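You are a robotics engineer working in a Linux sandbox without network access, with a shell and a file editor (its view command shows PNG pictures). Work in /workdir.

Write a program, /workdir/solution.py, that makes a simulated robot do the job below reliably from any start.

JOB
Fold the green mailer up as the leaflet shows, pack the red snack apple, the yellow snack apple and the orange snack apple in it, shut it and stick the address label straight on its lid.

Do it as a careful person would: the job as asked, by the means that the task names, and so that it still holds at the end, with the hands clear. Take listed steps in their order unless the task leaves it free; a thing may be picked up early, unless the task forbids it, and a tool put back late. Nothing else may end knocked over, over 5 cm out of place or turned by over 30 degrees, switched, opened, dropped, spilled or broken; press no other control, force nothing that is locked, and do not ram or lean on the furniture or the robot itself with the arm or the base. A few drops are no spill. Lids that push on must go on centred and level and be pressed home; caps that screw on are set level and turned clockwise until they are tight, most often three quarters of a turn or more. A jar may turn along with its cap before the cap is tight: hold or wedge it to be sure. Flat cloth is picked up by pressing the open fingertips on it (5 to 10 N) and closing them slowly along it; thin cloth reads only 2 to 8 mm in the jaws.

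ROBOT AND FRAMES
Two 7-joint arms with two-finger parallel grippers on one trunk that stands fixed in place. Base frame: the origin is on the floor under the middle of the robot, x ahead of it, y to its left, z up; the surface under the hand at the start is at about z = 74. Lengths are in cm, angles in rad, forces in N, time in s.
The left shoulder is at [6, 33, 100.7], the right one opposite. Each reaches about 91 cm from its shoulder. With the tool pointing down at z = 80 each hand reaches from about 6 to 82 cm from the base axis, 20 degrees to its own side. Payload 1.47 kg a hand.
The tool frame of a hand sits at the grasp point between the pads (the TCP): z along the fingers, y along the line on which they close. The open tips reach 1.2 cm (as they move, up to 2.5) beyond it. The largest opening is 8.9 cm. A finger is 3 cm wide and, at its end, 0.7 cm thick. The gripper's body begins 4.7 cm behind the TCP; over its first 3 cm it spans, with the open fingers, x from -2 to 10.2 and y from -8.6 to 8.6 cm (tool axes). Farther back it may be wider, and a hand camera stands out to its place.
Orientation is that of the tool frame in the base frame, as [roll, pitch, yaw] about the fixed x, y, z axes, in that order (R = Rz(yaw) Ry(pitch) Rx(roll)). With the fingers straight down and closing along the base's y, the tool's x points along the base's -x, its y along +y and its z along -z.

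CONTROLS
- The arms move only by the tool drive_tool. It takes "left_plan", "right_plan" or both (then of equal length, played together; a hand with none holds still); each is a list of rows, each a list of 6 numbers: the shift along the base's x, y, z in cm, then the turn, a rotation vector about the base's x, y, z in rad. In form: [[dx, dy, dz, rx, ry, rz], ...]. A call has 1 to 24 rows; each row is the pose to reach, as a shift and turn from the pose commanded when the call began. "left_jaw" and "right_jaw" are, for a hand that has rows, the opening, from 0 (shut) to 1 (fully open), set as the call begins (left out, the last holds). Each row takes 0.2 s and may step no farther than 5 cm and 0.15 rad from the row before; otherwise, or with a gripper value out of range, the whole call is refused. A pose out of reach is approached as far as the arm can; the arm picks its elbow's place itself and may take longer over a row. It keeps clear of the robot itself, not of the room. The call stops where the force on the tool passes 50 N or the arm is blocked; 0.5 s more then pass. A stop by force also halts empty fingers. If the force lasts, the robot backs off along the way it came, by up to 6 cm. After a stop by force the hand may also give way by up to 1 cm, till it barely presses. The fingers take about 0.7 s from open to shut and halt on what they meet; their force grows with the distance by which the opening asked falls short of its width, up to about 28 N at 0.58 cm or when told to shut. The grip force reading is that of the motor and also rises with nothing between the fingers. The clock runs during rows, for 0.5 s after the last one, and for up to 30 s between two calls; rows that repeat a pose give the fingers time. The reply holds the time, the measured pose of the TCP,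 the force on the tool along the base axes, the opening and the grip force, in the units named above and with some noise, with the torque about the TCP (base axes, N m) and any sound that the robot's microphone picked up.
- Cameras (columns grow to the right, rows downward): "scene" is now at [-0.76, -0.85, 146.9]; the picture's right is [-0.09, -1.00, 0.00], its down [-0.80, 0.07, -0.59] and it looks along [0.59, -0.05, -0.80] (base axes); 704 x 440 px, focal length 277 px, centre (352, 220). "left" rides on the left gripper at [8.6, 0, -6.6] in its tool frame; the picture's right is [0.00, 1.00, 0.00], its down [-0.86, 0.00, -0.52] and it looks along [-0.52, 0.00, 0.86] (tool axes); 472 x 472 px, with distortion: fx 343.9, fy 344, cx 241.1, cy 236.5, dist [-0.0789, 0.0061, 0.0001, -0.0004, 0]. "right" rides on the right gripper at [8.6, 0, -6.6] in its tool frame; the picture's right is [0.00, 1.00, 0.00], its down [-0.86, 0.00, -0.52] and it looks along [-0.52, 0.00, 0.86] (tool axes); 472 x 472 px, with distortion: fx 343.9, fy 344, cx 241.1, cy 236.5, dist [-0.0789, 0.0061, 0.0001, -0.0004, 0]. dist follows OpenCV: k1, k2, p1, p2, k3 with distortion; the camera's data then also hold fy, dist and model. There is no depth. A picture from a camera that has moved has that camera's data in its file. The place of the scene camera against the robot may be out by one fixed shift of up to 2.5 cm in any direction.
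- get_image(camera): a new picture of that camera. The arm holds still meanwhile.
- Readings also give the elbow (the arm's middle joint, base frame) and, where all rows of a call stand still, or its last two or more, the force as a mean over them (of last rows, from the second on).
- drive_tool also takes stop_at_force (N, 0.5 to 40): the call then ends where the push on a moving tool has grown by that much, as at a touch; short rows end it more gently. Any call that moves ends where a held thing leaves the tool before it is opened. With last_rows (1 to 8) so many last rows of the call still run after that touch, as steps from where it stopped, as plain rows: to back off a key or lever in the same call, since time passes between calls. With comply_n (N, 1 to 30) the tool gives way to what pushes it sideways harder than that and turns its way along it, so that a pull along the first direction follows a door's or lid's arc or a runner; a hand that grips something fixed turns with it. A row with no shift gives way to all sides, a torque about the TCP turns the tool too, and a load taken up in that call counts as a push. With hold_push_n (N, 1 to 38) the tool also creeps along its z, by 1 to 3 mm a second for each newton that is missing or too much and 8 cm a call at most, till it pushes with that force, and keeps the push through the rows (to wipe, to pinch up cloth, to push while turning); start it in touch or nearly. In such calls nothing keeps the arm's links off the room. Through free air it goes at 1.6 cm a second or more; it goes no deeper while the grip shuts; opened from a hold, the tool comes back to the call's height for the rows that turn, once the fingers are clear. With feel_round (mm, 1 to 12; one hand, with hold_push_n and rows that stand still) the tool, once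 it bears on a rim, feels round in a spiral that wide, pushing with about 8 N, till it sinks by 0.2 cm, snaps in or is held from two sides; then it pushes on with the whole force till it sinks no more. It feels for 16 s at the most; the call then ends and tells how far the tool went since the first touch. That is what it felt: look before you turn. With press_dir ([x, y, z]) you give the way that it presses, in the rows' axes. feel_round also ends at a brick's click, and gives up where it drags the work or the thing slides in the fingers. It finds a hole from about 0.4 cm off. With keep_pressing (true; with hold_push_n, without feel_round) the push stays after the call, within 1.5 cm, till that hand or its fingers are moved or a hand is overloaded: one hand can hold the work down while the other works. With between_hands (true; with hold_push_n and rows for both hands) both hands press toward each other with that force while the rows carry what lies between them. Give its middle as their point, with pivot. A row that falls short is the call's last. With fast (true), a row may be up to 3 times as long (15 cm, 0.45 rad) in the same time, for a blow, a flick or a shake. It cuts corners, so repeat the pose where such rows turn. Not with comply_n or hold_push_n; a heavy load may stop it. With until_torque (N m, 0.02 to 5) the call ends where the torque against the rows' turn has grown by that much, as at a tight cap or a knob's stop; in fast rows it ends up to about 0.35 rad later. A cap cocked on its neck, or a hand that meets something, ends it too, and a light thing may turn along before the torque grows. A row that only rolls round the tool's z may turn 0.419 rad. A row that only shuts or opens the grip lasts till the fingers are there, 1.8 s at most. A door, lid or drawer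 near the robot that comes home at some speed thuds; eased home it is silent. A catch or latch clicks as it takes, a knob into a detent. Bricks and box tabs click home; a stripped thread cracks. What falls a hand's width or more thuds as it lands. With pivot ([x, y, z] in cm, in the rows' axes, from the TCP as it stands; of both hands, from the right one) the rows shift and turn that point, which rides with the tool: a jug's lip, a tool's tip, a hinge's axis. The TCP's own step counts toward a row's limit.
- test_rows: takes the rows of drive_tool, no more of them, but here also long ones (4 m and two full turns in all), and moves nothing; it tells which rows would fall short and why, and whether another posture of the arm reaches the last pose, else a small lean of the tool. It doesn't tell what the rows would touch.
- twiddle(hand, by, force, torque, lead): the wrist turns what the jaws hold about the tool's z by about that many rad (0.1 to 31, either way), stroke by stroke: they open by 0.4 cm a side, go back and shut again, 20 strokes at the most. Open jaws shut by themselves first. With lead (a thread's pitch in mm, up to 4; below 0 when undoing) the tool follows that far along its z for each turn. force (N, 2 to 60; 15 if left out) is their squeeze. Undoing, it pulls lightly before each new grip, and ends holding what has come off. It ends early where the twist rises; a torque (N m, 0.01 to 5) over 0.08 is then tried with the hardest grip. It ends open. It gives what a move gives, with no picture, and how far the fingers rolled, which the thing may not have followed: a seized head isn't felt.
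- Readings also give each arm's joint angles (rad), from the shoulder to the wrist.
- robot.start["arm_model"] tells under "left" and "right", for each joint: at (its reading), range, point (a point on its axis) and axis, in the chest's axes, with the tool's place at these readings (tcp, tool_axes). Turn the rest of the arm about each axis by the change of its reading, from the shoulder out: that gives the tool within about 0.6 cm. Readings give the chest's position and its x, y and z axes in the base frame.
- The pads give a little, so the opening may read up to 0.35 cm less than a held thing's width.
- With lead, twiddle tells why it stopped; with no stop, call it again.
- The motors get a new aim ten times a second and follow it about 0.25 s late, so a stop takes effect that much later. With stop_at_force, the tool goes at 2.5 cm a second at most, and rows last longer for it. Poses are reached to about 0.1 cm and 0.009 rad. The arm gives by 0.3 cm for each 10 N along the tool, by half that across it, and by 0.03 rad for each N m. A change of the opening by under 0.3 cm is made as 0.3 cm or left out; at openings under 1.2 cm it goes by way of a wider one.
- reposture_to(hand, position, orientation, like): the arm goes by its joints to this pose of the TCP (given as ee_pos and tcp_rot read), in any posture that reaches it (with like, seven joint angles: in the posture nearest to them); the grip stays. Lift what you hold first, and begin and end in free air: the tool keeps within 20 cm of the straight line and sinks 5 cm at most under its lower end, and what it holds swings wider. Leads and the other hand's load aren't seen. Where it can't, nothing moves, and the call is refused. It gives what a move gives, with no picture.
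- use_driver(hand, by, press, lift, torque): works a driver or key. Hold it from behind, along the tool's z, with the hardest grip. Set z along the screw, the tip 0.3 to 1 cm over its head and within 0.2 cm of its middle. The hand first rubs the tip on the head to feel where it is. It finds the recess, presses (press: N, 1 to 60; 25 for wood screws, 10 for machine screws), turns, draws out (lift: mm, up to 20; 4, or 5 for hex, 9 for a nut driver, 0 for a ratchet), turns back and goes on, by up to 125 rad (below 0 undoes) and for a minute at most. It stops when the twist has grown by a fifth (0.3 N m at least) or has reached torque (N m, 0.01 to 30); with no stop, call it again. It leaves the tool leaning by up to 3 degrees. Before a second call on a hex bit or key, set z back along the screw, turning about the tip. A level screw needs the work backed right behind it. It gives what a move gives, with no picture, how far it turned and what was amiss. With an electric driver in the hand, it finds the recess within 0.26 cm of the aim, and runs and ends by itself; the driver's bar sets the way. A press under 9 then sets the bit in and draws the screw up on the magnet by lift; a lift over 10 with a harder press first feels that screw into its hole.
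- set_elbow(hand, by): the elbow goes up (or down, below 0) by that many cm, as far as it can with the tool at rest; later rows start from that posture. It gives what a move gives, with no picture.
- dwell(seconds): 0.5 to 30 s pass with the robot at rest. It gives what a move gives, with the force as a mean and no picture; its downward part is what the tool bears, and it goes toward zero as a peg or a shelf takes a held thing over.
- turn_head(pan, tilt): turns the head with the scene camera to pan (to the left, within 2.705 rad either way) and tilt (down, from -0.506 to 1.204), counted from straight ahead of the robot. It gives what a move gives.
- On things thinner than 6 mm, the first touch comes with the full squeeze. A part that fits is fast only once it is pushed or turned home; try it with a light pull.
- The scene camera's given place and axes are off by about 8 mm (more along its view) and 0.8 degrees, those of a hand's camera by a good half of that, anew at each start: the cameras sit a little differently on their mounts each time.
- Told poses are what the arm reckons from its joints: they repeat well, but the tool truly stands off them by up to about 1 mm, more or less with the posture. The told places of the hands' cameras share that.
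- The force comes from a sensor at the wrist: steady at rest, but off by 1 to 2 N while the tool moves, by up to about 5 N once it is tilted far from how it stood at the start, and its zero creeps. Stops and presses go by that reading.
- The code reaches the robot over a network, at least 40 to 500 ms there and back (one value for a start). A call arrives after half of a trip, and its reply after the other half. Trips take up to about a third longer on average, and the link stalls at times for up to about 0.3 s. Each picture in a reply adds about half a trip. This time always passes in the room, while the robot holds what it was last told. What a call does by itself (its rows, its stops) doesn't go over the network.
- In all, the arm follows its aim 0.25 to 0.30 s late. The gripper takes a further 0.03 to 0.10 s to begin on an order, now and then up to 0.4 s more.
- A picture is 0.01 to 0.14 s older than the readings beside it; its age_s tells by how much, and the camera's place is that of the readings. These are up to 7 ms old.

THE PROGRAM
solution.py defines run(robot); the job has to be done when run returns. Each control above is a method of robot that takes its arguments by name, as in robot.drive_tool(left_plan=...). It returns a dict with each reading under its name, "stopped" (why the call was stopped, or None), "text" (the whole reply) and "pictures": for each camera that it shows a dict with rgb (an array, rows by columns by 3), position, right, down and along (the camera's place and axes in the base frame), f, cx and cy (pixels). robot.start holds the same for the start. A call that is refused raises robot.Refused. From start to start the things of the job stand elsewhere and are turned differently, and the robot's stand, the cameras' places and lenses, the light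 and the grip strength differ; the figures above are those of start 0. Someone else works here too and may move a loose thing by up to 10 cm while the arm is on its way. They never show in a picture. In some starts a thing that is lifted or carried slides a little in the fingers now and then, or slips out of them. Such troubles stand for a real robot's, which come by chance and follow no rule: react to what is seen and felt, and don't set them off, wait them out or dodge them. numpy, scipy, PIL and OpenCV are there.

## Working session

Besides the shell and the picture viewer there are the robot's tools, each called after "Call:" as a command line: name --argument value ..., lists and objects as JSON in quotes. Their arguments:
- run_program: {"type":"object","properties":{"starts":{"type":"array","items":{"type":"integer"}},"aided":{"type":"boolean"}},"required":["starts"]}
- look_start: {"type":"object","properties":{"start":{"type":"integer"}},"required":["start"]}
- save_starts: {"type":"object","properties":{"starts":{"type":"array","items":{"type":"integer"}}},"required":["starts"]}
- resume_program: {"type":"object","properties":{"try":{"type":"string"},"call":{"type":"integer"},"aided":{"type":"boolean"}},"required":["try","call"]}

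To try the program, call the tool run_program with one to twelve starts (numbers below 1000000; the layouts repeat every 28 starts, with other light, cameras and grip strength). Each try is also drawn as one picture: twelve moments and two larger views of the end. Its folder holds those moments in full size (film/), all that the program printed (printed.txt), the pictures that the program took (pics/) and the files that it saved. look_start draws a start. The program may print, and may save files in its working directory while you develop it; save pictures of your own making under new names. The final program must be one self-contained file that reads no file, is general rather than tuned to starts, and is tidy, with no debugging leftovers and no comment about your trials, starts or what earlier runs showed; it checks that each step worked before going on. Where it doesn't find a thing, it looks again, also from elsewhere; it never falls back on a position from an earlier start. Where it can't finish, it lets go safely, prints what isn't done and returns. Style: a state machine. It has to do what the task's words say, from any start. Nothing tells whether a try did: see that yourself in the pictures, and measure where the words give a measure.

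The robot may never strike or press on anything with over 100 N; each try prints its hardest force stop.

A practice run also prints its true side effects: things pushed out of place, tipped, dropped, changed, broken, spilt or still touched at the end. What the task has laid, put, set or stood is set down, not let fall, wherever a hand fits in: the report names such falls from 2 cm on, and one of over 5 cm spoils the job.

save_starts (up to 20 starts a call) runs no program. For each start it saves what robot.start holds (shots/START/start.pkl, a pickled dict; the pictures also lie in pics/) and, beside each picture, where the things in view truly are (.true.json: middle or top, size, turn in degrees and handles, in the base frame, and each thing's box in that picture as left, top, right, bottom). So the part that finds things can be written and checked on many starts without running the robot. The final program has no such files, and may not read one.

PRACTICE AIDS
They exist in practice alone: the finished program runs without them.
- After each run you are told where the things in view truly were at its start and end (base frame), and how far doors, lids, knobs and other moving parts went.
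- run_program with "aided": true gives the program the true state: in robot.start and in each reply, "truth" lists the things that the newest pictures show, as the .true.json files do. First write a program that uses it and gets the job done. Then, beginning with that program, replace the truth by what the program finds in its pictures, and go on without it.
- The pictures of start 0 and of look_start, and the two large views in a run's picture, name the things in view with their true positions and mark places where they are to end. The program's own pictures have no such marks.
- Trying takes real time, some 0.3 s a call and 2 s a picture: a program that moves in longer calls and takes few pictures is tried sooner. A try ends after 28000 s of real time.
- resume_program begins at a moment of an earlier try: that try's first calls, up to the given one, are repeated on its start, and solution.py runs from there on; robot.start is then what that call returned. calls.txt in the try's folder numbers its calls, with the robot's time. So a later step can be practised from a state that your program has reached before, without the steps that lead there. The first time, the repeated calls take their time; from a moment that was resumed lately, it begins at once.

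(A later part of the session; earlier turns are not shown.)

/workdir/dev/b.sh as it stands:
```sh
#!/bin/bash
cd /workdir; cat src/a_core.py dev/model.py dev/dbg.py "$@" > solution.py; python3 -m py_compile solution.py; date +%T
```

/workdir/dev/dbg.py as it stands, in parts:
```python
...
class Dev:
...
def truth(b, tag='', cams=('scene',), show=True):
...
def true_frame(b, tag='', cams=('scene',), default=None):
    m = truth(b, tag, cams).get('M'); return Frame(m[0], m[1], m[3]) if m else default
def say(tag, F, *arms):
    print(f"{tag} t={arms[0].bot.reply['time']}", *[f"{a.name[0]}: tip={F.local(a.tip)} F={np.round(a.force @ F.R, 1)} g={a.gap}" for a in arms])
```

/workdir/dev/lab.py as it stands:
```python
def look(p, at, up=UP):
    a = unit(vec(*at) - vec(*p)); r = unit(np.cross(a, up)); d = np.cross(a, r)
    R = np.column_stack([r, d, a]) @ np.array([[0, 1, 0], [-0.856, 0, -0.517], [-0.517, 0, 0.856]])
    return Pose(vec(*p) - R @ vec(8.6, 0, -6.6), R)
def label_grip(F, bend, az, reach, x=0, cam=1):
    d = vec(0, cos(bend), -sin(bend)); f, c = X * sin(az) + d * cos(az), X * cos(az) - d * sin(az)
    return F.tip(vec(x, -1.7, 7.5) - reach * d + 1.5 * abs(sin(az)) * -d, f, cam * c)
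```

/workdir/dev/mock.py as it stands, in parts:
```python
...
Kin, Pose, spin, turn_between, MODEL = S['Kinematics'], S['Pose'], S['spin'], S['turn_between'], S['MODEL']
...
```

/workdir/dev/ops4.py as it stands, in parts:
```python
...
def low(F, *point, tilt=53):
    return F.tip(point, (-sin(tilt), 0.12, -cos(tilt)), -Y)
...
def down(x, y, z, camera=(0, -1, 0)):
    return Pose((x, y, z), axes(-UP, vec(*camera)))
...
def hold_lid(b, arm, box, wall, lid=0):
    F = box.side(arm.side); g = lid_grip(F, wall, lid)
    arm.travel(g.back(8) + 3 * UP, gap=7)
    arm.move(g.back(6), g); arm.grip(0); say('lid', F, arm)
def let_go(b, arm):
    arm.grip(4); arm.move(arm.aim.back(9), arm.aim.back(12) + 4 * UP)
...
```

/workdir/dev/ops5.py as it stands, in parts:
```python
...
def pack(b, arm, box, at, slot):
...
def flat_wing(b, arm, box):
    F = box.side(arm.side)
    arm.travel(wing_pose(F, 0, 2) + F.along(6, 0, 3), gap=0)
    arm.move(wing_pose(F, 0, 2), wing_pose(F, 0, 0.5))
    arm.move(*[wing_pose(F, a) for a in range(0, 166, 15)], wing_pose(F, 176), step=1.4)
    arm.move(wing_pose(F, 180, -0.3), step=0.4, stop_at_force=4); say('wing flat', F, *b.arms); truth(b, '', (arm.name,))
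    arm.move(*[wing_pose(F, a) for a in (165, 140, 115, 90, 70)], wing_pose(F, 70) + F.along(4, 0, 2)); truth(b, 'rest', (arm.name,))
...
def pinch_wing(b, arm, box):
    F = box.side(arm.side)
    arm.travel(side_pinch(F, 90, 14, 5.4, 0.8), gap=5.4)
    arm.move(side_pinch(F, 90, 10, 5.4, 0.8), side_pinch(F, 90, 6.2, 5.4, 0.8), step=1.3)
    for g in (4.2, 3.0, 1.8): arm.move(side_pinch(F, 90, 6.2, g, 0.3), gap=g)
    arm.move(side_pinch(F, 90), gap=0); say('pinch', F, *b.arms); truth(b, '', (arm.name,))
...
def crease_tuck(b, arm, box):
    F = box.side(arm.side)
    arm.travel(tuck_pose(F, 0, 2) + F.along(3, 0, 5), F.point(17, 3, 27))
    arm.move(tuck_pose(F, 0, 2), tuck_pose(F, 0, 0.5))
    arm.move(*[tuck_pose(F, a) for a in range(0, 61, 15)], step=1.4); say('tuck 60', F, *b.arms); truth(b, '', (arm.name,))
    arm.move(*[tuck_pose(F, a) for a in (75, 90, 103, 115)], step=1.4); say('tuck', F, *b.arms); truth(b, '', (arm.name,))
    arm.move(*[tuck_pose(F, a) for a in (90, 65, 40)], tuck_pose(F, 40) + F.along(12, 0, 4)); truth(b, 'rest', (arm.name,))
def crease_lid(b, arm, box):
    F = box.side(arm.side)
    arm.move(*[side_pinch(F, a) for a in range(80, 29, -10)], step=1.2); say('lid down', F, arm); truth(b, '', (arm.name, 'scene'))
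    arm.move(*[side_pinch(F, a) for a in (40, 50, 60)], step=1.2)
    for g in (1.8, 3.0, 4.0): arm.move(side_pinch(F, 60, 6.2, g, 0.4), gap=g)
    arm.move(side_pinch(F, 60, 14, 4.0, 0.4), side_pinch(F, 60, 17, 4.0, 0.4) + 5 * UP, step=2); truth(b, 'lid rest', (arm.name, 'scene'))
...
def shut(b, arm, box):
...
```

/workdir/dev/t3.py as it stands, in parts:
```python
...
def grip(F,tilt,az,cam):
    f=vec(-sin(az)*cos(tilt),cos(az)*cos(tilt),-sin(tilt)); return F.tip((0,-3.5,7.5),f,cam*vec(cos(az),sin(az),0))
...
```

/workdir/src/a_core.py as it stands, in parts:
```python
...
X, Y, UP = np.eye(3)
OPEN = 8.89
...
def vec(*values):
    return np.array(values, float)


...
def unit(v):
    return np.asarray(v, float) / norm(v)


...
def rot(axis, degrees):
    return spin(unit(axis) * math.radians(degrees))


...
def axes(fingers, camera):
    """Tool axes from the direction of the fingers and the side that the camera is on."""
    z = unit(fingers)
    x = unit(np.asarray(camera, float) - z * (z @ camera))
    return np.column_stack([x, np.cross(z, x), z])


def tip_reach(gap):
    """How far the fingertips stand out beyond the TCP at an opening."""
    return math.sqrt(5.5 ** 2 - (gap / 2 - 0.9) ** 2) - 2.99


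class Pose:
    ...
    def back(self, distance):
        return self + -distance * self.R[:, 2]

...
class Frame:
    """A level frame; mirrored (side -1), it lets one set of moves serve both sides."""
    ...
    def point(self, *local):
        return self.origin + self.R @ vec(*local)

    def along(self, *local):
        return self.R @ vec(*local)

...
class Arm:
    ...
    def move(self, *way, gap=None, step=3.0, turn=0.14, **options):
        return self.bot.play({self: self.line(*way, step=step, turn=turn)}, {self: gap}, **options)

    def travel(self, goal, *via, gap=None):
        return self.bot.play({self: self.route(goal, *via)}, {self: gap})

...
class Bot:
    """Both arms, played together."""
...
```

View /workdir/dev/m.png

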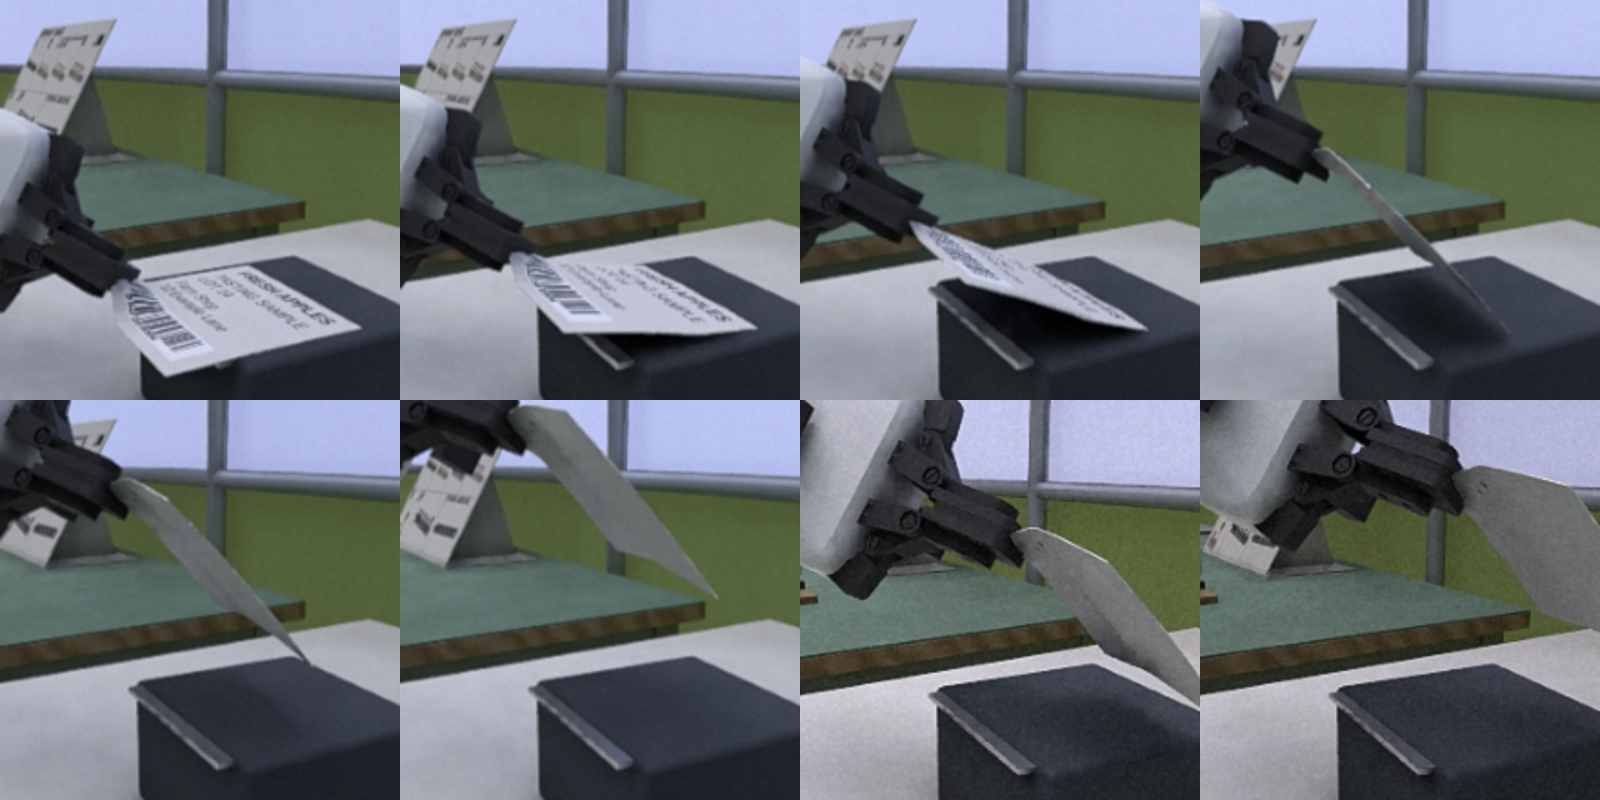

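```bash
cd /workdir; cat dev/ops4.py; echo ------; sed -n '/^def run/,$p' runs/036_start7/solution.py
```

```text
def ray(deg, end=1):
    return vec(0, end * cos(deg), sin(deg))
FRONT_HINGE, BACK_HINGE = vec(0, -5.9, 0.15), vec(0, 5.9, 0.15)
def low(F, *point, tilt=53):
    return F.tip(point, (-sin(tilt), 0.12, -cos(tilt)), -Y)
def polar(r, deg): return 10.75 + r * cos(deg), 0.15 + r * sin(deg)
def lid_grip(F, wall, lid=0):
    d = ray(wall + lid)
    return F.tip(BACK_HINGE + 6.88 * ray(wall) + 7.0 * X + 9.9 * d, -X * sin(72) - d * cos(72), d)
def straddle(F, x, z, gap, y=-1.0):
    return F.tip((x, y, z), -UP, -Y, gap, -X)
def down(x, y, z, camera=(0, -1, 0)):
    return Pose((x, y, z), axes(-UP, vec(*camera)))
def park(b, arm, at, to):
    arm.travel(down(*at, 92), gap=OPEN)
    arm.move(down(*at, 76.8)); arm.grip(0)
    arm.move(down(*at, 85), down(*to, 85), down(*to, 76.9), step=4); arm.grip(7.5); arm.move(down(*to, 88), step=4.5)
def ear_pose(F, end, wall, ear, radius=3.8, off=0.0):
    d, n = ray(wall, end), ray(wall + 90, end)
    along, outward = X * cos(ear) + n * sin(ear), X * sin(ear) - n * cos(ear)
    late = np.interp(ear, (40, 130), (0, 1))
    rise = np.interp(ear, (0, 45), (3.2, 3.8)) if end > 0 else 2.0
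    fingers = vec(-sin(53), 0.0 if end > 0 else -0.15 * late, -cos(53))
    R = axes(fingers, -Y)
    half = 1.5 * abs(R[:, 0] @ outward) + 0.7 * abs(R[:, 1] @ outward)
    return F.tip(vec(10, 5.9 * end, 0.15) + rise * d + radius * along + (0.15 + half + off) * outward, fingers, -Y)
def hold_lid(b, arm, box, wall, lid=0):
    F = box.side(arm.side); g = lid_grip(F, wall, lid)
    arm.travel(g.back(8) + 3 * UP, gap=7)
    arm.move(g.back(6), g); arm.grip(0); say('lid', F, arm)
def let_go(b, arm):
    arm.grip(4); arm.move(arm.aim.back(9), arm.aim.back(12) + 4 * UP)
def shift(b, arm, goal, wall, lid=0):
    arm.move(lid_grip(goal.side(arm.side), wall, lid), step=1.5)
def upright(b, arm, box, a0):
    F = box.side(arm.side); lid = lambda a: np.interp(a, (a0, 89), (0, 8))
    arm.move(*[lid_grip(F, a, lid(a)) + -0.1 * UP for a in np.linspace(a0, 89, 7)[1:]], step=1.5)
    for _ in range(4):
        miss = 11 - arm.force[2]
        if abs(miss) < 2.5: break
        arm.move(arm.aim + -UP * np.clip(miss / 40, -0.25, 0.25))
    hinge = F.point(*(BACK_HINGE + 6.88 * ray(89)))
    arm.move(arm.aim.turned(hinge, rot(box.along(1, 0, 0), -6)), turn=0.04); say('upright', F, arm)
def flat_ears(b, arm, box, back):
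    F = box.side(arm.side)
    arm.travel(low(F, 17, -13, 12), gap=0)
    arm.move(low(F, 13, -12.8, 2.2), low(F, 13.2, -9, 2.2))
    arm.move(*[ear_pose(F, -1, 90, e) for e in range(0, 166, 15)], ear_pose(F, -1, 90, 178), step=1.4)
    arm.move(ear_pose(F, -1, 90, 180, off=-0.6), step=0.4, stop_at_force=5); say('front flat', F, *b.arms); truth(b, '', (arm.name,))
    arm.move(*[ear_pose(F, -1, 90, e) for e in (165, 140, 115, 90, 70)], low(F, 18, -1, 6), low(F, 18.5, 11.5, 4.5), low(F, 13.6, 11.2, 1.4))
    arm.move(*[ear_pose(F, 1, back, e) for e in range(0, 166, 15)], ear_pose(F, 1, back, 178), step=1.4)
    arm.move(ear_pose(F, 1, back, 180, off=-0.3), step=0.4, stop_at_force=5); say('back flat', F, *b.arms); truth(b, '', (arm.name,))
    arm.move(*[ear_pose(F, 1, back, e) for e in (165, 140, 115, 90, 70)], low(F, 20, 3, 9)); truth(b, 'rest', (arm.name,))
def nudge(b, arm, box):
    F = box.side(arm.side)
    arm.move(low(F, 19, -10, 7), low(F, 7, -10, 5.5)); arm.move(low(F, 7, -7.8, 5.5), step=1); truth(b, 'nudged', (arm.name,))
    arm.move(low(F, 7, -10, 5.5), low(F, 20, -9, 7))
def raise_flap(b, arm, box, wall):
    F = box.side(arm.side); o = b.other(arm); g = o.aim
    arm.travel(low(F, 27, 0, 7), gap=0)
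    o.move(g + 4.0 * UP, step=1.5); truth(b, 'lifted', (arm.name,))
    arm.move(low(F, 26.5, 0, 1.0), low(F, 23.6, 0, 1.0))
    o.move(g, step=1.5)
    upright(b, o, box, wall); truth(b, 'upright', (arm.name, 'scene'))
    way = [low(F, x, -1.0, z) for r, a in ((12.9, 15), (12.8, 27), (12.4, 38), (12, 50), (12, 62), (12, 74), (12, 83), (12, 88.5)) for x, z in [polar(r, a)]]
    way += [low(F, x, -1.0, z) for x, z in ((10.0, 12.2), (8.3, 11.6), (6.5, 9.9), (5.7, 8.3))]
    arm.move(*way, step=1.4)
    arm.move(low(F, 5.7, -1, 6.3), step=1.0, stop_at_force=15); say('curl', F, *b.arms); truth(b, 'curl', (arm.name,))
    arm.move(low(F, 6.5, -1.5, 11), low(F, 11, -1.5, 15), low(F, 18, -1.5, 17))
def wrap(b, arm, box):
    F = box.side(arm.side); g = 6.5
    arm.travel(straddle(F, 18, 17, g), gap=g)
    arm.move(straddle(F, 16, 10.5, g), straddle(F, 12, 9.8, g))
    arm.move(*[straddle(F, x, z, g) for x, z in ((9.2, 9.4), (7.2, 8.2), (6.1, 6.4), (6, 5.3))], step=1.0)
    for g, z in ((5.5, 4.4), (4.7, 3.4), (4.0, 2.2), (3.8, 0.9)):
        arm.move(straddle(F, 10.7 - g, z, g), gap=g, step=0.7)
    say('deep', F, *b.arms); truth(b, '', (arm.name,))
    for g in (3.0, 2.3, 1.6):
        arm.move(straddle(F, 10.6 - g, 0.9, g), gap=g); print(b.reply['text'][-120:].replace('\n', '|'))
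    arm.move(straddle(F, 10, 0.9, 0), gap=0); say('shut', F, *b.arms)
    arm.grip(4); arm.move(arm.aim + 10 * UP, arm.aim + F.along(8, -4, 20)); truth(b, 'left alone', (arm.name, 'scene'))
------
def run(robot):
    b = Bot(Dev(robot)); L, R = b.arms
    box = Frame(48.3, -0.1, -90)
    R.move(R.aim + 8 * UP)
    for at, to in (((48.2, -34.5), (48, -52)), ((62.7, -37.9), (58, -52)), ((61.9, -20.2), (67, -49))): park(b, R, at, to)
    hold_lid(b, R, box, 52)
    box = Frame(48, -9, -90); shift(b, R, box, 52); truth(b, 'H1')
    flat_ears(b, L, box, 52)
    hold_lid(b, L, box, 52); let_go(b, R)
    box = Frame(48, 0, -90); shift(b, L, box, 52); truth(b, 'H2')
    flat_ears(b, R, box, 52); nudge(b, R, box); raise_flap(b, R, box, 52); wrap(b, R, box)
    L.move(lid_grip(box.side(-1), 85, 2), step=1.0); say('eased', box, L)
    hold_lid(b, R, box, 85, 2); let_go(b, L)
    box = Frame(48, -9, -90); shift(b, R, box, 85, 2); truth(b, 'H3', ('scene', 'left'))
    raise_flap(b, L, box, 85); wrap(b, L, box)
    let_go(b, R); truth(b, 'box', ('scene', 'left', 'right'))
```

```bash
cd /workdir; cat dev/ops5.py; echo ------; sed -n '/^def run/,$p' runs/037_start7/solution.py; cat runs/037_start7/printed.txt | cut -c1-230
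```

```text
LID_HINGE = vec(0, 5.9, 7.03)
def lid_axes(beta):
    "along the lid from its hinge, and out of its top"
    return vec(0, -cos(beta), sin(beta)), vec(0, sin(beta), cos(beta))
def corner(F, point, outward, fingers, camera, gap=0.0):
    "closed fingertips with their leading corner on a face"
    R = axes(fingers, camera)
    lead = 1.45 * R[:, 0] * np.clip(8 * R[:, 0] @ outward, -1, 1) + 0.7 * R[:, 1] * np.clip(8 * R[:, 1] @ outward, -1, 1)
    return F.tip(vec(*point) + lead, fingers, camera)
def pack(b, arm, box, at, slot):
    x, y = slot; f = unit(vec(0.05 * x, 0.05 * (y > 0), -1))
    R = axes(box.along(*f), box.along(0, -1, 0)); Rp = rot(UP, -90) @ R
    off = -0.7 * (y < 0)
    pick = Pose(vec(*at, 76.6) + Rp[:, 2] * (0.9 - tip_reach(5.3)) - off * Rp[:, 0], Rp)
    put = Pose(box.point(x, y + off, 2.6 + 0.3 + 0.1) + R[:, 2] * (0.9 - tip_reach(5.3)), R)
    arm.travel(pick + 12 * UP, gap=OPEN); arm.move(pick); arm.grip(0); g = arm.gap
    arm.move(pick + 13 * UP, step=4)
    over = put.back(9) + box.along(0, -2, 2)
    arm.travel(over, over.p + box.along(8, -4, 0)); arm.move(put.back(6), put.back(1.5)); arm.move(put, step=0.8); say('put', box, arm)
    arm.grip(g + 0.7); arm.move(put.back(6), over); print(g, truth(b, 'packed', (arm.name,)).get('A'))
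def wing_pose(F, a, off=0.0):
    fingers = vec(-sin(60), 0.15 * np.interp(a, (40, 130), (0, 1)), -cos(60)); R = axes(fingers, -Y)
    along, outward = vec(cos(a), -sin(a), 0), vec(sin(a), cos(a), 0)
    half = 1.5 * abs(R[:, 0] @ outward) + 0.7 * abs(R[:, 1] @ outward)
    return F.tip(LID_HINGE + 9.2 * X + 5.8 * UP + np.interp(a, (0, 90, 180), (4.8, 4.0, 4.8)) * along + (0.15 + half + off) * outward, fingers, -Y)
def flat_wing(b, arm, box):
    F = box.side(arm.side)
    arm.travel(wing_pose(F, 0, 2) + F.along(6, 0, 3), gap=0)
    arm.move(wing_pose(F, 0, 2), wing_pose(F, 0, 0.5))
    arm.move(*[wing_pose(F, a) for a in range(0, 166, 15)], wing_pose(F, 176), step=1.4)
    arm.move(wing_pose(F, 180, -0.3), step=0.4, stop_at_force=4); say('wing flat', F, *b.arms); truth(b, '', (arm.name,))
    arm.move(*[wing_pose(F, a) for a in (165, 140, 115, 90, 70)], wing_pose(F, 70) + F.along(4, 0, 2)); truth(b, 'rest', (arm.name,))
def side_pinch(F, beta, x=6.2, gap=0.6, behind=0.0):
    d, n = lid_axes(beta)
    return F.tip(LID_HINGE + x * X + 8.0 * d + (0.15 + behind) * n, -X * sin(80) - d * cos(80), -d, gap, n)
def pinch_wing(b, arm, box):
    F = box.side(arm.side)
    arm.travel(side_pinch(F, 90, 14, 5.4, 0.8), gap=5.4)
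    arm.move(side_pinch(F, 90, 10, 5.4, 0.8), side_pinch(F, 90, 6.2, 5.4, 0.8), step=1.3)
    for g in (4.2, 3.0, 1.8): arm.move(side_pinch(F, 90, 6.2, g, 0.3), gap=g)
    arm.move(side_pinch(F, 90), gap=0); say('pinch', F, *b.arms); truth(b, '', (arm.name,))
def tuck_pose(F, a, off=0.0):
    d, n = lid_axes(90 - a)
    return corner(F, LID_HINGE + 11.49 * UP + 3.5 * X + np.interp(a, (0, 60), (5.0, 4.6)) * d + (0.15 + off) * n, n, vec(-sin(45), -0.1, -cos(45)), Y)
def crease_tuck(b, arm, box):
    F = box.side(arm.side)
    arm.travel(tuck_pose(F, 0, 2) + F.along(3, 0, 5), F.point(17, 3, 27))
    arm.move(tuck_pose(F, 0, 2), tuck_pose(F, 0, 0.5))
    arm.move(*[tuck_pose(F, a) for a in range(0, 61, 15)], step=1.4); say('tuck 60', F, *b.arms); truth(b, '', (arm.name,))
    arm.move(*[tuck_pose(F, a) for a in (75, 90, 103, 115)], step=1.4); say('tuck', F, *b.arms); truth(b, '', (arm.name,))
    arm.move(*[tuck_pose(F, a) for a in (90, 65, 40)], tuck_pose(F, 40) + F.along(12, 0, 4)); truth(b, 'rest', (arm.name,))
def crease_lid(b, arm, box):
    F = box.side(arm.side)
    arm.move(*[side_pinch(F, a) for a in range(80, 29, -10)], step=1.2); say('lid down', F, arm); truth(b, '', (arm.name, 'scene'))
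    arm.move(*[side_pinch(F, a) for a in (40, 50, 60)], step=1.2)
    for g in (1.8, 3.0, 4.0): arm.move(side_pinch(F, 60, 6.2, g, 0.4), gap=g)
    arm.move(side_pinch(F, 60, 14, 4.0, 0.4), side_pinch(F, 60, 17, 4.0, 0.4) + 5 * UP, step=2); truth(b, 'lid rest', (arm.name, 'scene'))
def backstop(F, off=0.0):
    return corner(F, (1.0, 6.15 + off, 5.4), Y, vec(-0.8, -0.35, -0.5), Y)
def tuck_point(beta, tau, r):
    d, n = lid_axes(beta - tau)
    return LID_HINGE + 11.49 * lid_axes(beta)[0] + r * d + 0.15 * n
def cap(F, beta, tau, gap):
    n = lid_axes(beta)[1]
    over = [(tuck_point(beta, tau, r) + gap * Y - LID_HINGE) @ n - 0.15 for r in (5.6, 4.6)]
    r = min(4.6, 5.6 + over[0] / (over[1] - over[0])) if tau > 80 else 4.6
    return F.tip(tuck_point(beta, tau, r) + 1.0 * X, -UP, X, gap, -Y)
CAP = [(62, 50), (55, 62), (47, 70), (42, 82), (41, 94), (41, 105), (38, 114), (32, 113), (25, 109), (17, 104)]
def shut(b, arm, box):
    o = b.other(arm); F, G = box.side(arm.side), box.side(o.side); g = 7.0
    o.travel(backstop(G, 4) + G.along(3, 0, 6), gap=0); o.move(backstop(G, 2), backstop(G))
    way = [cap(F, *p, g) for p in CAP]
    arm.travel(way[0] + 5 * UP, F.point(16, -2, 24), gap=g)
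    arm.move(*way[:5], step=1.2); say('cap', F, *b.arms); truth(b, '', (arm.name,))
    arm.move(*way[5:7], step=1.0); say('cap', F, *b.arms); truth(b, '', (arm.name,))
    arm.move(*way[7:], step=1.0); say('cap', F, *b.arms); truth(b, '', (arm.name,))
    arm.move(way[-1] + F.along(0, -0.3, 0.3), gap=8.5); say('eased', F, *b.arms); truth(b, '', (arm.name,))
    arm.move(arm.aim + F.along(0, 0, 8)); truth(b, 'tucked', (arm.name, 'scene'))
    top = lambda a: corner(F, LID_HINGE + 9.8 * lid_axes(a)[0] + 0.15 * lid_axes(a)[1], lid_axes(a + 5)[1], vec(-sin(25), 0, -cos(25)), Y)
    arm.travel(top(45), gap=0); arm.move(top(30), top(20), top(10), top(4), step=1.2)
    arm.move(top(-6), step=0.5, stop_at_force=10); say('pressed', F, *b.arms); truth(b, '', (arm.name,))
    arm.move(arm.aim + F.along(3, 0, 12)); o.move(backstop(G, 3) + G.along(3, 0, 8)); truth(b, 'shut', (arm.name, 'scene', o.name))

def label_grip(F, bend, az=55):
    d = vec(0, cos(bend), -sin(bend)); f, c = X * sin(az) + d * cos(az), X * cos(az) - d * sin(az)
    return F.tip(vec(0, -2.9, 7.5) + 1.5 * c, f, c)
def take_label(b, arm, label, tilt=30):
    g = label_grip(label, tilt)
    arm.travel(g + label.along(-2, -6, 5), gap=2.8); arm.move(g + label.along(0, -3, 1.2)); truth(b, 'at', (arm.name,)); arm.move(g, step=1); arm.grip(0); say('label', label, arm); truth(b, 'grip', (arm.name, b.other(arm).name))
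    for y, z in ((0.1, 1), (0.3, 2), (0.8, 3.5), (1.5, 5), (2.5, 7), (3, 9), (3, 13)):
        arm.move(g + label.along(0, y, z), step=0.6); say('peel', label, arm); print(truth(b, '', (b.other(arm).name,), False).get('L'))
------
def run(robot):
    b = Bot(Dev(robot)); L, R = b.arms
    box = Frame(48.3, -9.0, -90)
    L.move(L.aim + 10 * Y)
    for at, slot in (((47.9, -52.0), (-4.4, 1.4)), ((57.9, -51.9), (4.4, 1.4)), ((67, -49), (0, -2.2))): pack(b, R, box, at, slot)
    R.travel(low(box, 24, 0, 15))
    hold_lid(b, L, box, 90); flat_wing(b, R, box); pinch_wing(b, R, box); let_go(b, L)
    flat_wing(b, L, box); crease_tuck(b, L, box); crease_lid(b, R, box); shut(b, R, box)
put t=416.2 r: tip=[-4.55  1.46  2.1 ] F=[ 0.1 -0.3  1.5] g=5.25
ANG packed (48.8, -9.0, 74.1, -90.0, 0) LbackE=90 LfrontE=90 Linner=99 Louter=90 Ltop=80 Rtop=81 back=90 front=89 lid=-2
5.25 [[49.8, -5.0, 76.8], [57.9, -51.9, 76.6]]
put t=434.6 r: tip=[4.6  1.49 2.09] F=[-0.5  0.4 -0.7] g=5.19
ANG packed (49.4, -9.3, 74.1, -86.0, 0) Ltop=80 RbackE=90 RfrontE=90 Rinner=99 Router=90 Rtop=81 Rwing=-1 back=90 front=89 lid=-2
5.19 [[50.2, -5.3, 76.8], [49.6, -13.4, 76.9]]
put t=455.7 r: tip=[ 0.05 -2.86  2.06] F=[-0.1  0.1 -0.6] g=5.25
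ANG packed (49.1, -10.4, 74.1, -74.0, 0) LbackE=90 LfrontE=90 Linner=99 Louter=90 Ltop=81 Rtop=81 front=89
5.28 [[50.0, -5.8, 76.8], [53.5, -15.7, 76.8], [45.6, -9.0, 77.1]]
lid t=475.9 l: tip=[ 7.    5.88 16.85] F=[ 0.2 -1.   0. ] g=0.33
wing flat t=484.2 l: tip=[-7.15  6.15 16.86] F=[-0.8  3.1 -0.9] g=0.33 r: tip=[ 4.46  4.41 12.79] F=[ 1.6 -4.   0.4] g=0.0
ANG  (48.9, -9.2, 74.2, -88.0, 0) Ltop=81 Lwing=-1 RbackE=90 Rinner=98 Router=90 Rtop=81 Rwing=172 back=90
ANG rest (48.4, -9.1, 74.2, -90.0, 0) LbackE=90 Ltop=81 RbackE=90 Rinner=98 Router=90 Rtop=81 Rwing=95
pinch t=497.4 l: tip=[-6.96  5.9  16.83] F=[ 1.7 -0.  -1.1] g=0.33 r: tip=[ 6.25  5.71 15.03] F=[ 0.2 -0.7  0. ] g=0.72
ANG  (48.3, -9.2, 74.1, -90.0, 0) LbackE=90 Ltop=81 RbackE=90 RfrontE=90 Rinner=98 Router=90 Rtop=81 Rwing=172 back=90
wing flat t=515.9 l: tip=[ 4.43  4.54 12.73] F=[ 0.2 -2.1 -1.5] g=0.0 r: tip=[-6.32  5.85 15.03] F=[-1.6  1.6  0.2] g=0.72
ANG  (48.9, -8.8, 74.2, -94.0, 0) LbackE=90 Linner=98 Louter=90 Ltop=81 Lwing=172 RbackE=90 Rtop=81 Rwing=172 back=90
ANG rest (48.8, -8.7, 74.1, -94.0, 0) Linner=98 Louter=90 Ltop=81 Lwing=94 RbackE=90 Rinner=98 Router=90 Rtop=81 Rwing=172
tuck 60 t=527.6 l: tip=[ 3.    3.57 21.55] F=[-0.   1.9  3.2] g=0.0 r: tip=[-6.23  5.69 15.01] F=[-0.7 -3.   0. ] g=0.72
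ANG  (48.1, -9.2, 74.1, -88.0, 0) LbackE=90 Linner=98 Ltop=81 Lwing=94 RfrontE=90 Rinner=98 Router=90 Rtop=81 Rwing=172 back=90 front=90 tuck flap=53
tuck t=529.8 l: tip=[ 3.13  0.24 17.49] F=[-0.5  0.4  3.7] g=0.0 r: tip=[-6.23  5.74 15.01] F=[-0.2 -1.7  0.3] g=0.72
ANG  (48.1, -9.2, 74.1, -89.0, 0) LbackE=90 Linner=98 Louter=90 Ltop=81 Lwing=94 RfrontE=90 Rinner=98 Router=90 Rtop=81 Rwing=172 back=90 tuck flap=112
ANG rest (48.3, -9.1, 74.1, -90.0, 0) LbackE=90 Ltop=81 Lwing=94 RfrontE=90 Rinner=98 Router=90 Rtop=81 Rwing=172 back=90 front=90 tuck flap=57
lid down t=536.3 r: tip=[ 6.23 -1.04 10.97] F=[0.1 0.6 3.8] g=0.72
ANG  (48.5, -9.1, 74.1, -91.0, 0) LbackE=90 Linner=98 Louter=90 Ltop=81 Lwing=94 RfrontE=90 Rinner=98 Router=90 Rtop=82 Rwing=172 back=91 front=90 lid=58 tuck flap=57
ANG lid rest (48.5, -9.0, 74.1, -91.0, 0) LbackE=90 Linner=98 Louter=90 Ltop=81 Lwing=94 Rinner=98 Router=90 Rtop=82 Rwing=104 back=91 front=90 lid=27 tuck flap=57
cap t=556.9 l: tip=[-0.5   7.5   5.18] F=[ 0.7  0.2 -0.6] g=0.0 r: tip=[ 1.02 -2.12 11.12] F=[ 0.2 -2.   1.5] g=7.08
ANG  (48.3, -9.0, 74.1, -91.0, 0) LbackE=90 Linner=98 Louter=90 Ltop=81 Lwing=94 Rtop=82 Rwing=103 back=91 front=90 lid=48 tuck flap=93
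cap t=558.4 l: tip=[-0.5   7.51  5.19] F=[ 0.6  1.1 -0.1] g=0.0 r: tip=[ 1.05 -0.89  9.84] F=[-0.7 -3.   2.7] g=7.11
ANG  (48.3, -9.0, 74.1, -91.0, 0) LbackE=90 Linner=98 Ltop=81 Lwing=94 Rinner=98 Rtop=82 Rwing=103 back=91 front=90 lid=51 tuck flap=113
cap t=560.6 l: tip=[-0.47  7.45  5.17] F=[ 0.8 -0.1 -0.5] g=0.0 r: tip=[ 1.01 -1.    9.45] F=[-0.5  2.3  3.4] g=7.2
ANG  (48.3, -8.9, 74.1, -91.0, 0) LbackE=90 Linner=98 Ltop=81 Lwing=94 Rinner=98 Rtop=82 Rwing=103 back=91 front=90 lid=53 tuck flap=115
eased t=562.3 l: tip=[-0.48  7.48  5.16] F=[ 1.  -0.2 -0.7] g=0.0 r: tip=[ 1.02 -3.19  9.56] F=[-0.1  2.2  2.4] g=7.11
ANG  (46.1, -9.0, 74.1, -91.0, 0) LbackE=90 Lwing=94 Rinner=98 Router=90 Rtop=82 Rwing=103 back=91 front=90 lid=52 tuck flap=114
  STOP stopped in row 3 (right hand): the held thing left the tool; the commanded pose is now the measured one
Traceback (most recent call last):
  File "solution.py", line 466, in run
    flat_wing(b, L, box); crease_tuck(b, L, box); crease_lid(b, R, box); shut(b, R, box)
                                                                         ~~~~^^^^^^^^^^^
  File "solution.py", line 454, in shut
    arm.move(arm.aim + F.along(0, 0, 8)); truth(b, 'tucked', (arm.name, 'scene'))
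    ~~~~~~~~^^^^^^^^^^^^^^^^^^^^^^^^^^^^
  File "solution.py", line 223, in move
    return self.bot.play({self: self.line(*way, step=step, turn=turn)}, {self: gap}, **options)
           ~~~~~~~~~~~~~^^^^^^^^^^^^^^^^^^^^^^^^^^^^^^^^^^^^^^^^^^^^^^^^^^^^^^^^^^^^^^^^^^^^^^^
  File "solution.py", line 264, in play
    raise Trouble(stopped or f'the {short[0]} arm fell short')
<run_path>.Trouble: stopped in row 3 (right hand): the held thing left the tool; the commanded pose is now the measured one
```

```bash
cd /workdir; python3 - <<'E'
s=open('dev/ops5.py').read()
a=s.index('def pack'); e=s.index('def wing_pose')
s=s[:a]+'''def pack(b, arm, box, at, slot):
    x, y = slot; f = unit(vec(0.05 * x, 0.17 if y > 0 else 0.06, -1))
    R = axes(box.along(*f), box.along(0, -1, 0)); Rp = rot(UP, -90) @ R
    off = -0.6 * (y < 0)
    pick = Pose(vec(*at, 76.6) + Rp[:, 2] * (0.9 - tip_reach(5.3)) - off * Rp[:, 0], Rp)
    put = Pose(box.point(x, y + off, 2.6 + 0.3 + 0.1) + R[:, 2] * (0.9 - tip_reach(5.3)), R)
    via = box.point(22, -6, 15)
    arm.travel(pick + 12 * UP, via, gap=OPEN); arm.move(pick); arm.grip(0); g = arm.gap
    arm.move(pick + 11 * UP, step=4)
    over = Pose(box.point(x, -5, 14), R)
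    arm.travel(over, via); arm.move(put.back(7.5), put.back(1.5)); arm.move(put, step=0.8); say('put', box, arm)
    arm.grip(g + 0.7); arm.move(put.back(7.5), over); print(g, truth(b, 'packed', (arm.name,)).get('A'))
'''+s[e:]
s=s[:s.index('def label_grip')]
open('dev/ops5.py','w').write(s)
E
cat >> dev/lab.py <<'E'
def take_label(b, L, label):
    g = label_grip(label, 30, 55, 1.3, -2.7, -1)
    L.travel(g + label.along(-2, -6, 5), gap=4.4); L.move(g + label.along(0, -3, 1.2)); L.move(g, step=1); L.grip(0); say('label', label, L)
    L.move(g + label.along(1.5, 1.0, 2.5), step=0.35); say('peel', label, L); L.move(g + label.along(2, 0, 12))
E
cat > dev/r.py <<'E'
def run(robot):
    b = Bot(Dev(robot)); L, R = b.arms
    box = Frame(48.3, -9.0, -90)
    L.move(L.aim + 10 * Y)
    for at, slot in (((47.9, -52.0), (-4.4, 2.0)), ((57.9, -51.9), (3.8, 2.0)), ((67, -49), (-0.3, -1.9))): pack(b, R, box, at, slot)
    R.travel(low(box, 24, 0, 15), box.point(20, -6, 15))
    hold_lid(b, L, box, 90); flat_wing(b, R, box); pinch_wing(b, R, box); let_go(b, L)
    flat_wing(b, L, box); crease_tuck(b, L, box); crease_lid(b, R, box); shut(b, R, box)
    box = true_frame(b, 'box', ('scene', 'right', 'left'), box)
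    R.travel(look(box.point(26, 0, 20), box.point(0, 0, 9), UP), gap=OPEN)
    L.travel(down(45, 30, 100, (1, 0, 0)))
    take_label(b, L, Frame(60.8, 35.2, -94))
    p = box.point(2, 0.15, 0); goal = Frame(p[0], p[1], box.yaw); g = label_grip(goal, 30, 55, 1.3, -2.7, -1) + -0.15 * UP
    L.travel(g + 10 * UP)
    for z in (8, 7, 6, 5, 4, 3, 2, 1, 0.3, 0):
        L.move(g + z * UP, step=0.7); say('lay', goal, L); print(truth(b, '', ('right',), False).get('L'))
E
dev/b.sh dev/ops4.py dev/ops5.py dev/lab.py dev/r.py; python3 dev/mock.py | grep '#'; sed -n 205,212p runs/036_start7/calls.txt
```

```text
12:33:42
   #3 pack:393 n=4 near=74 !r J3 0.1 J4 2.5 J5[-0.3,-0.2] J6[0.15,0.4] J7[-1.8,-1.7] e=0.000
   #4 pack:393 n=1 near=76 !r J3 0.0 J4 2.5 J5[-0.3,-0.3] J6[0.15,0.2] J7[-1.7,-1.7] e=0.000
   #86 run:485 n=10 near=38 !l J3 0.2 J4 2.7 J5[1.4,2.7] J6[0.67,1.4] J7[-0.8,-0.5] e=0.000
   #87 run:487 n=3 near=37 !l J3 0.1 J4 2.5 J5[2.7,2.7] J6[0.69,0.7] J7[-0.9,-0.9] e=0.000
   #88 run:487 n=2 near=37 !l J3 0.0 J4 2.5 J5[2.7,2.7] J6[0.74,0.8] J7[-0.9,-0.9] e=0.000
   #89 run:487 n=2 near=37 !l J3 0.0 J4 2.5 J5[2.7,2.7] J6[0.77,0.8] J7[-0.9,-0.9] e=0.000
   #90 run:487 n=2 near=37 !l J3 0.0 J4 2.5 J5[2.7,2.7] J6[0.79,0.8] J7[-0.9,-0.9] e=0.000
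   #91 run:487 n=2 near=37 !l J3 0.0 J4 2.5 J5[2.7,2.7] J6[0.82,0.8] J7[-0.9,-0.9] e=0.000
   #92 run:487 n=2 near=37 !l J3 0.0 J4 2.5 J5[2.7,2.7] J6[0.85,0.9] J7[-1.0,-0.9] e=0.000
   #93 run:487 n=2 near=37 !l J3 0.0 J4 2.5 J5[2.7,2.7] J6[0.88,0.9] J7[-1.0,-1.0] e=0.000
   #94 run:487 n=2 near=37 !l J3 0.0 J4 2.5 J5[2.8,2.8] J6[0.90,0.9] J7[-1.0,-1.0] e=0.000
   #95 run:487 n=1 near=37 !l J3 0.0 J4 2.5 J5[2.8,2.8] J6[0.94,0.9] J7[-1.0,-1.0] e=0.000
   #96 run:487 n=1 near=37 !l J3 0.0 J4 2.5 J5[2.8,2.8] J6[0.94,0.9] J7[-1.0,-1.0] e=0.000
205 395.2 s drive_tool
206 395.4 s get_image
207 395.7 s get_image
208 397.9 s drive_tool
209 399.8 s drive_tool
210 400.1 s get_image
211 400.4 s get_image
212 400.8 s get_image
```

Call:
resume_program --try "036_start7" --call 209 --aided true

```text
start 7: the program ran to its end; ended at 612 s after 133 calls; force stops 0; side effects: apple label is still touched; picture: runs/043_start7/film.png
truly, at the start (base frame, cm): green mailer middle [48.4, 3.6, 74.1], turned -105.0 degrees; snack apple middle [48.2, -34.5, 76.5], turned -3.0 degrees; green mailer inside top [48.8, 3.5, 74.3], turned -105.0 degrees; snack apple middle [62.7, -37.9, 76.6], turned -105.0 degrees; snack apple middle [61.9, -20.2, 76.6], turned -143.0 degrees; address label middle [60.8, 35.2, 81.5], turned -94.0 degrees; green mailer front wall middle [39.4, 6.0, 74.1], turned to 0.0 degrees (shut 90.0, open 0.0); green mailer left front ear middle [42.8, 18.2, 74.1], turned to -0.0 degrees (shut 90.0, open 0.0); green mailer left outer wall middle [52.0, 16.9, 74.1], turned to -0.0 degrees (shut 90.0, open 0.0); green mailer back wall middle [57.4, 1.1, 74.1], turned to -0.0 degrees (shut 90.0, open 0.0); green mailer left wall top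 middle [53.0, 20.5, 74.1], turned to 0.0 degrees (shut 90.0, open 0.0); green mailer left back ear middle [60.6, 13.3, 74.1], turned to 0.0 degrees (shut 90.0, open 0.0); green mailer right inner wall middle [42.8, -17.0, 74.1], turned to 0.0 degrees (shut 90.0, open 0.0); green mailer right front ear middle [36.2, -6.2, 74.1], turned to -0.0 degrees (shut 90.0, open 0.0); green mailer left inner wall middle [54.0, 24.1, 74.1], turned to 0.0 degrees (shut 90.0, open 0.0); green mailer right outer wall middle [44.8, -9.7, 74.1], turned to -0.0 degrees (shut 90.0, open 0.0)
truly, at the end (base frame, cm): green mailer middle [49.2, -8.6, 74.1], turned -89.0 degrees; address label middle [48.1, -10.5, 82.3], turned -88.0 degrees; green mailer tuck flap middle [41.6, -8.7, 79.1], turned to 53.7 degrees (shut 90.0, open 0.0); green mailer front wall middle [43.4, -8.7, 77.6], turned to 91.1 degrees (shut 90.0, open 0.0); green mailer lid middle [49.3, -8.6, 81.3], turned to 86.3 degrees (shut 90.0, open 0.0); green mailer right wall top middle [49.3, -18.6, 81.1], turned to 82.0 degrees (shut 90.0, open 0.0); green mailer left wall top middle [49.1, 1.4, 81.1], turned to 81.7 degrees (shut 90.0, open 0.0); green mailer left lid wing middle [49.0, 0.4, 78.7], turned to 94.2 degrees (shut 90.0, open 0.0); green mailer left inner wall middle [49.1, 1.0, 77.8], turned to 97.7 degrees (shut 90.0, open 0.0); green mailer right outer wall middle [49.3, -19.0, 77.6], turned to 89.7 degrees (shut 90.0, open 0.0); green mailer left outer wall middle [49.1, 1.7, 77.6], turned to 89.7 degrees (shut 90.0, open 0.0); green mailer right inner wall middle [49.3, -18.2, 77.7], turned to 97.3 degrees (shut 90.0, open 0.0); green mailer right lid wing middle [49.2, -17.2, 78.8], turned to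 103.0 degrees (shut 90.0, open 0.0); green mailer left back ear middle [52.3, 1.4, 77.4], turned to 89.5 degrees (shut 90.0, open 0.0); green mailer back wall middle [55.1, -8.5, 77.6], turned to 91.1 degrees (shut 90.0, open 0.0); leaflet middle [84.4, -39.6, 87.3], turned -101.0 degrees
truly, parts that move: green mailer front wall turns from 90 (shut) to 0 (open) degrees: 0 at the start, 0 to 91.1 on the way, 91.1 at the end; green mailer left front ear turns from 90 (shut) to 0 (open) degrees: -0 at the start, -0 to 89.5 on the way, 89.5 at the end; green mailer left outer wall turns from 90 (shut) to 0 (open) degrees: -0 at the start, -0 to 89.7 on the way, 89.7 at the end; green mailer back wall turns from 90 (shut) to 0 (open) degrees: -0 at the start, -0 to 91.1 on the way, 91.1 at the end; green mailer left wall top turns from 90 (shut) to 0 (open) degrees: 0 at the start, 0 to 81.7 on the way, 81.7 at the end; green mailer left back ear turns from 90 (shut) to 0 (open) degrees: 0 at the start, 0 to 89.6 on the way, 89.5 at the end; green mailer right inner wall turns from 90 (shut) to 0 (open) degrees: 0 at the start, 0 to 98.7 on the way, 97.3 at the end; green mailer right front ear turns from 90 (shut) to 0 (open) degrees: -0 at the start, -0 to 89.5 on the way, 89.5 at the end
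 F=[ 0.6 -3.   2.4] g=7.08
ANG  (48.3, -8.7, 74.1, -90.0, 0) LbackE=90 Linner=99 Ltop=81 Lwing=94 Rinner=98 Rtop=81 Rwing=103 back=91 front=90 lid=52 tuck flap=113
cap t=556.0 l: tip=[-0.58  7.46  5.03] F=[ 0.9  0.4 -0.5] g=0.0 r: tip=[ 1.   -1.43  9.08] F=[1.5 0.3 9.4] g=7.17
ANG  (48.3, -8.7, 74.1, -90.0, 0) LbackE=90 Linner=99 Lwing=94 RfrontE=90 Rinner=98 Rtop=81 Rwing=103 back=91 front=90 lid=60 tuck flap=110
eased t=558.1 l: tip=[-0.6   7.48  5.03] F=[ 0.8  0.4 -0.4] g=0.0 r: tip=[ 1.01 -2.11  9.32] F=[-0.  -0.6  2. ] g=8.55
ANG  (48.2, -8.6, 74.1, -90.0, 0) LbackE=90 Lwing=94 RfrontE=90 Rinner=98 Router=90 Rtop=81 Rwing=103 back=91 front=89 lid=57 tuck flap=92
ANG tucked (48.2, -8.6, 74.1, -90.0, 0) LbackE=90 Linner=98 Louter=90 Ltop=81 Lwing=94 Rinner=98 Rtop=81 Rwing=103 back=91 front=89 lid=33 tuck flap=63
pressed t=567.9 l: tip=[-0.59  7.47  5.03] F=[ 0.7  0.2 -0.6] g=0.0 r: tip=[-0.53 -2.96  7.74] F=[-0.4 -1.2  4. ] g=0.0
ANG  (47.9, -8.5, 74.1, -88.0, 0) LbackE=90 Linner=98 Louter=90 Ltop=81 Lwing=94 Rinner=98 Router=90 Rtop=82 back=91 front=91 lid=87 tuck flap=47
ANG shut (47.9, -8.5, 74.1, -88.0, 0) LbackE=90 Linner=98 Louter=90 Ltop=81 Lwing=94 Rinner=98 Router=90 Rtop=82 Rwing=103 back=91 front=91 lid=50 tuck flap=50
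ANG box (47.9, -8.5, 74.1, -88.0, 0) LbackE=90 Linner=98 Louter=90 Ltop=81 Lwing=94 Rinner=98 Router=90 Rtop=82 Rwing=103 back=91 front=91 lid=50 tuck flap=50
label t=587.9 l: tip=[-2.67 -3.87  8.82] F=[0.6 0.6 1.9] g=0.03
peel t=590.5 l: tip=[-1.15 -2.93 11.14] F=[ 1.5 -0.8 -1.6] g=0.03
lay t=598.0 l: tip=[-2.64 -3.96 16.55] F=[ 0.9 -1.1 -1.3] g=0.03
(47.1, -10.5, 87.7, -93.0, 44)
lay t=599.6 l: tip=[-2.68 -3.98 15.52] F=[ 1.1 -1.  -1.3] g=0.03
(47.3, -10.5, 86.9, -92.0, 41)
lay t=601.1 l: tip=[-2.69 -3.92 14.54] F=[ 1.  -0.4 -1.1] g=0.03
(47.5, -10.5, 86.0, -91.0, 38)
lay t=602.6 l: tip=[-2.61 -3.97 13.59] F=[ 1.5 -2.1 -0.1] g=0.03
(47.6, -10.5, 85.2, -90.0, 33)
lay t=604.2 l: tip=[-2.66 -4.02 12.54] F=[ 0.9 -2.4  0.1] g=0.03
(47.7, -10.5, 84.5, -89.0, 27)
lay t=605.8 l: tip=[-2.69 -3.97 11.61] F=[ 1.4 -1.  -0.6] g=0.03
(47.9, -10.5, 83.9, -89.0, 21)
lay t=607.4 l: tip=[-2.72 -3.92 10.57] F=[ 1.3 -2.3 -0.3] g=0.03
(48.0, -10.5, 83.3, -88.0, 15)
lay t=608.9 l: tip=[-2.74 -4.01  9.57] F=[ 1.  -1.9  0.1] g=0.03
(48.0, -10.5, 82.7, -88.0, 7)
lay t=610.3 l: tip=[-2.71 -3.93  9.03] F=[ 0.2 -2.1  2.5] g=0.03
(48.1, -10.5, 82.4, -88.0, 3)
lay t=611.6 l: tip=[-2.66 -3.89  8.91] F=[-0.  -3.1  6. ] g=0.03
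(48.1, -10.5, 82.3, -88.0, 3)
```

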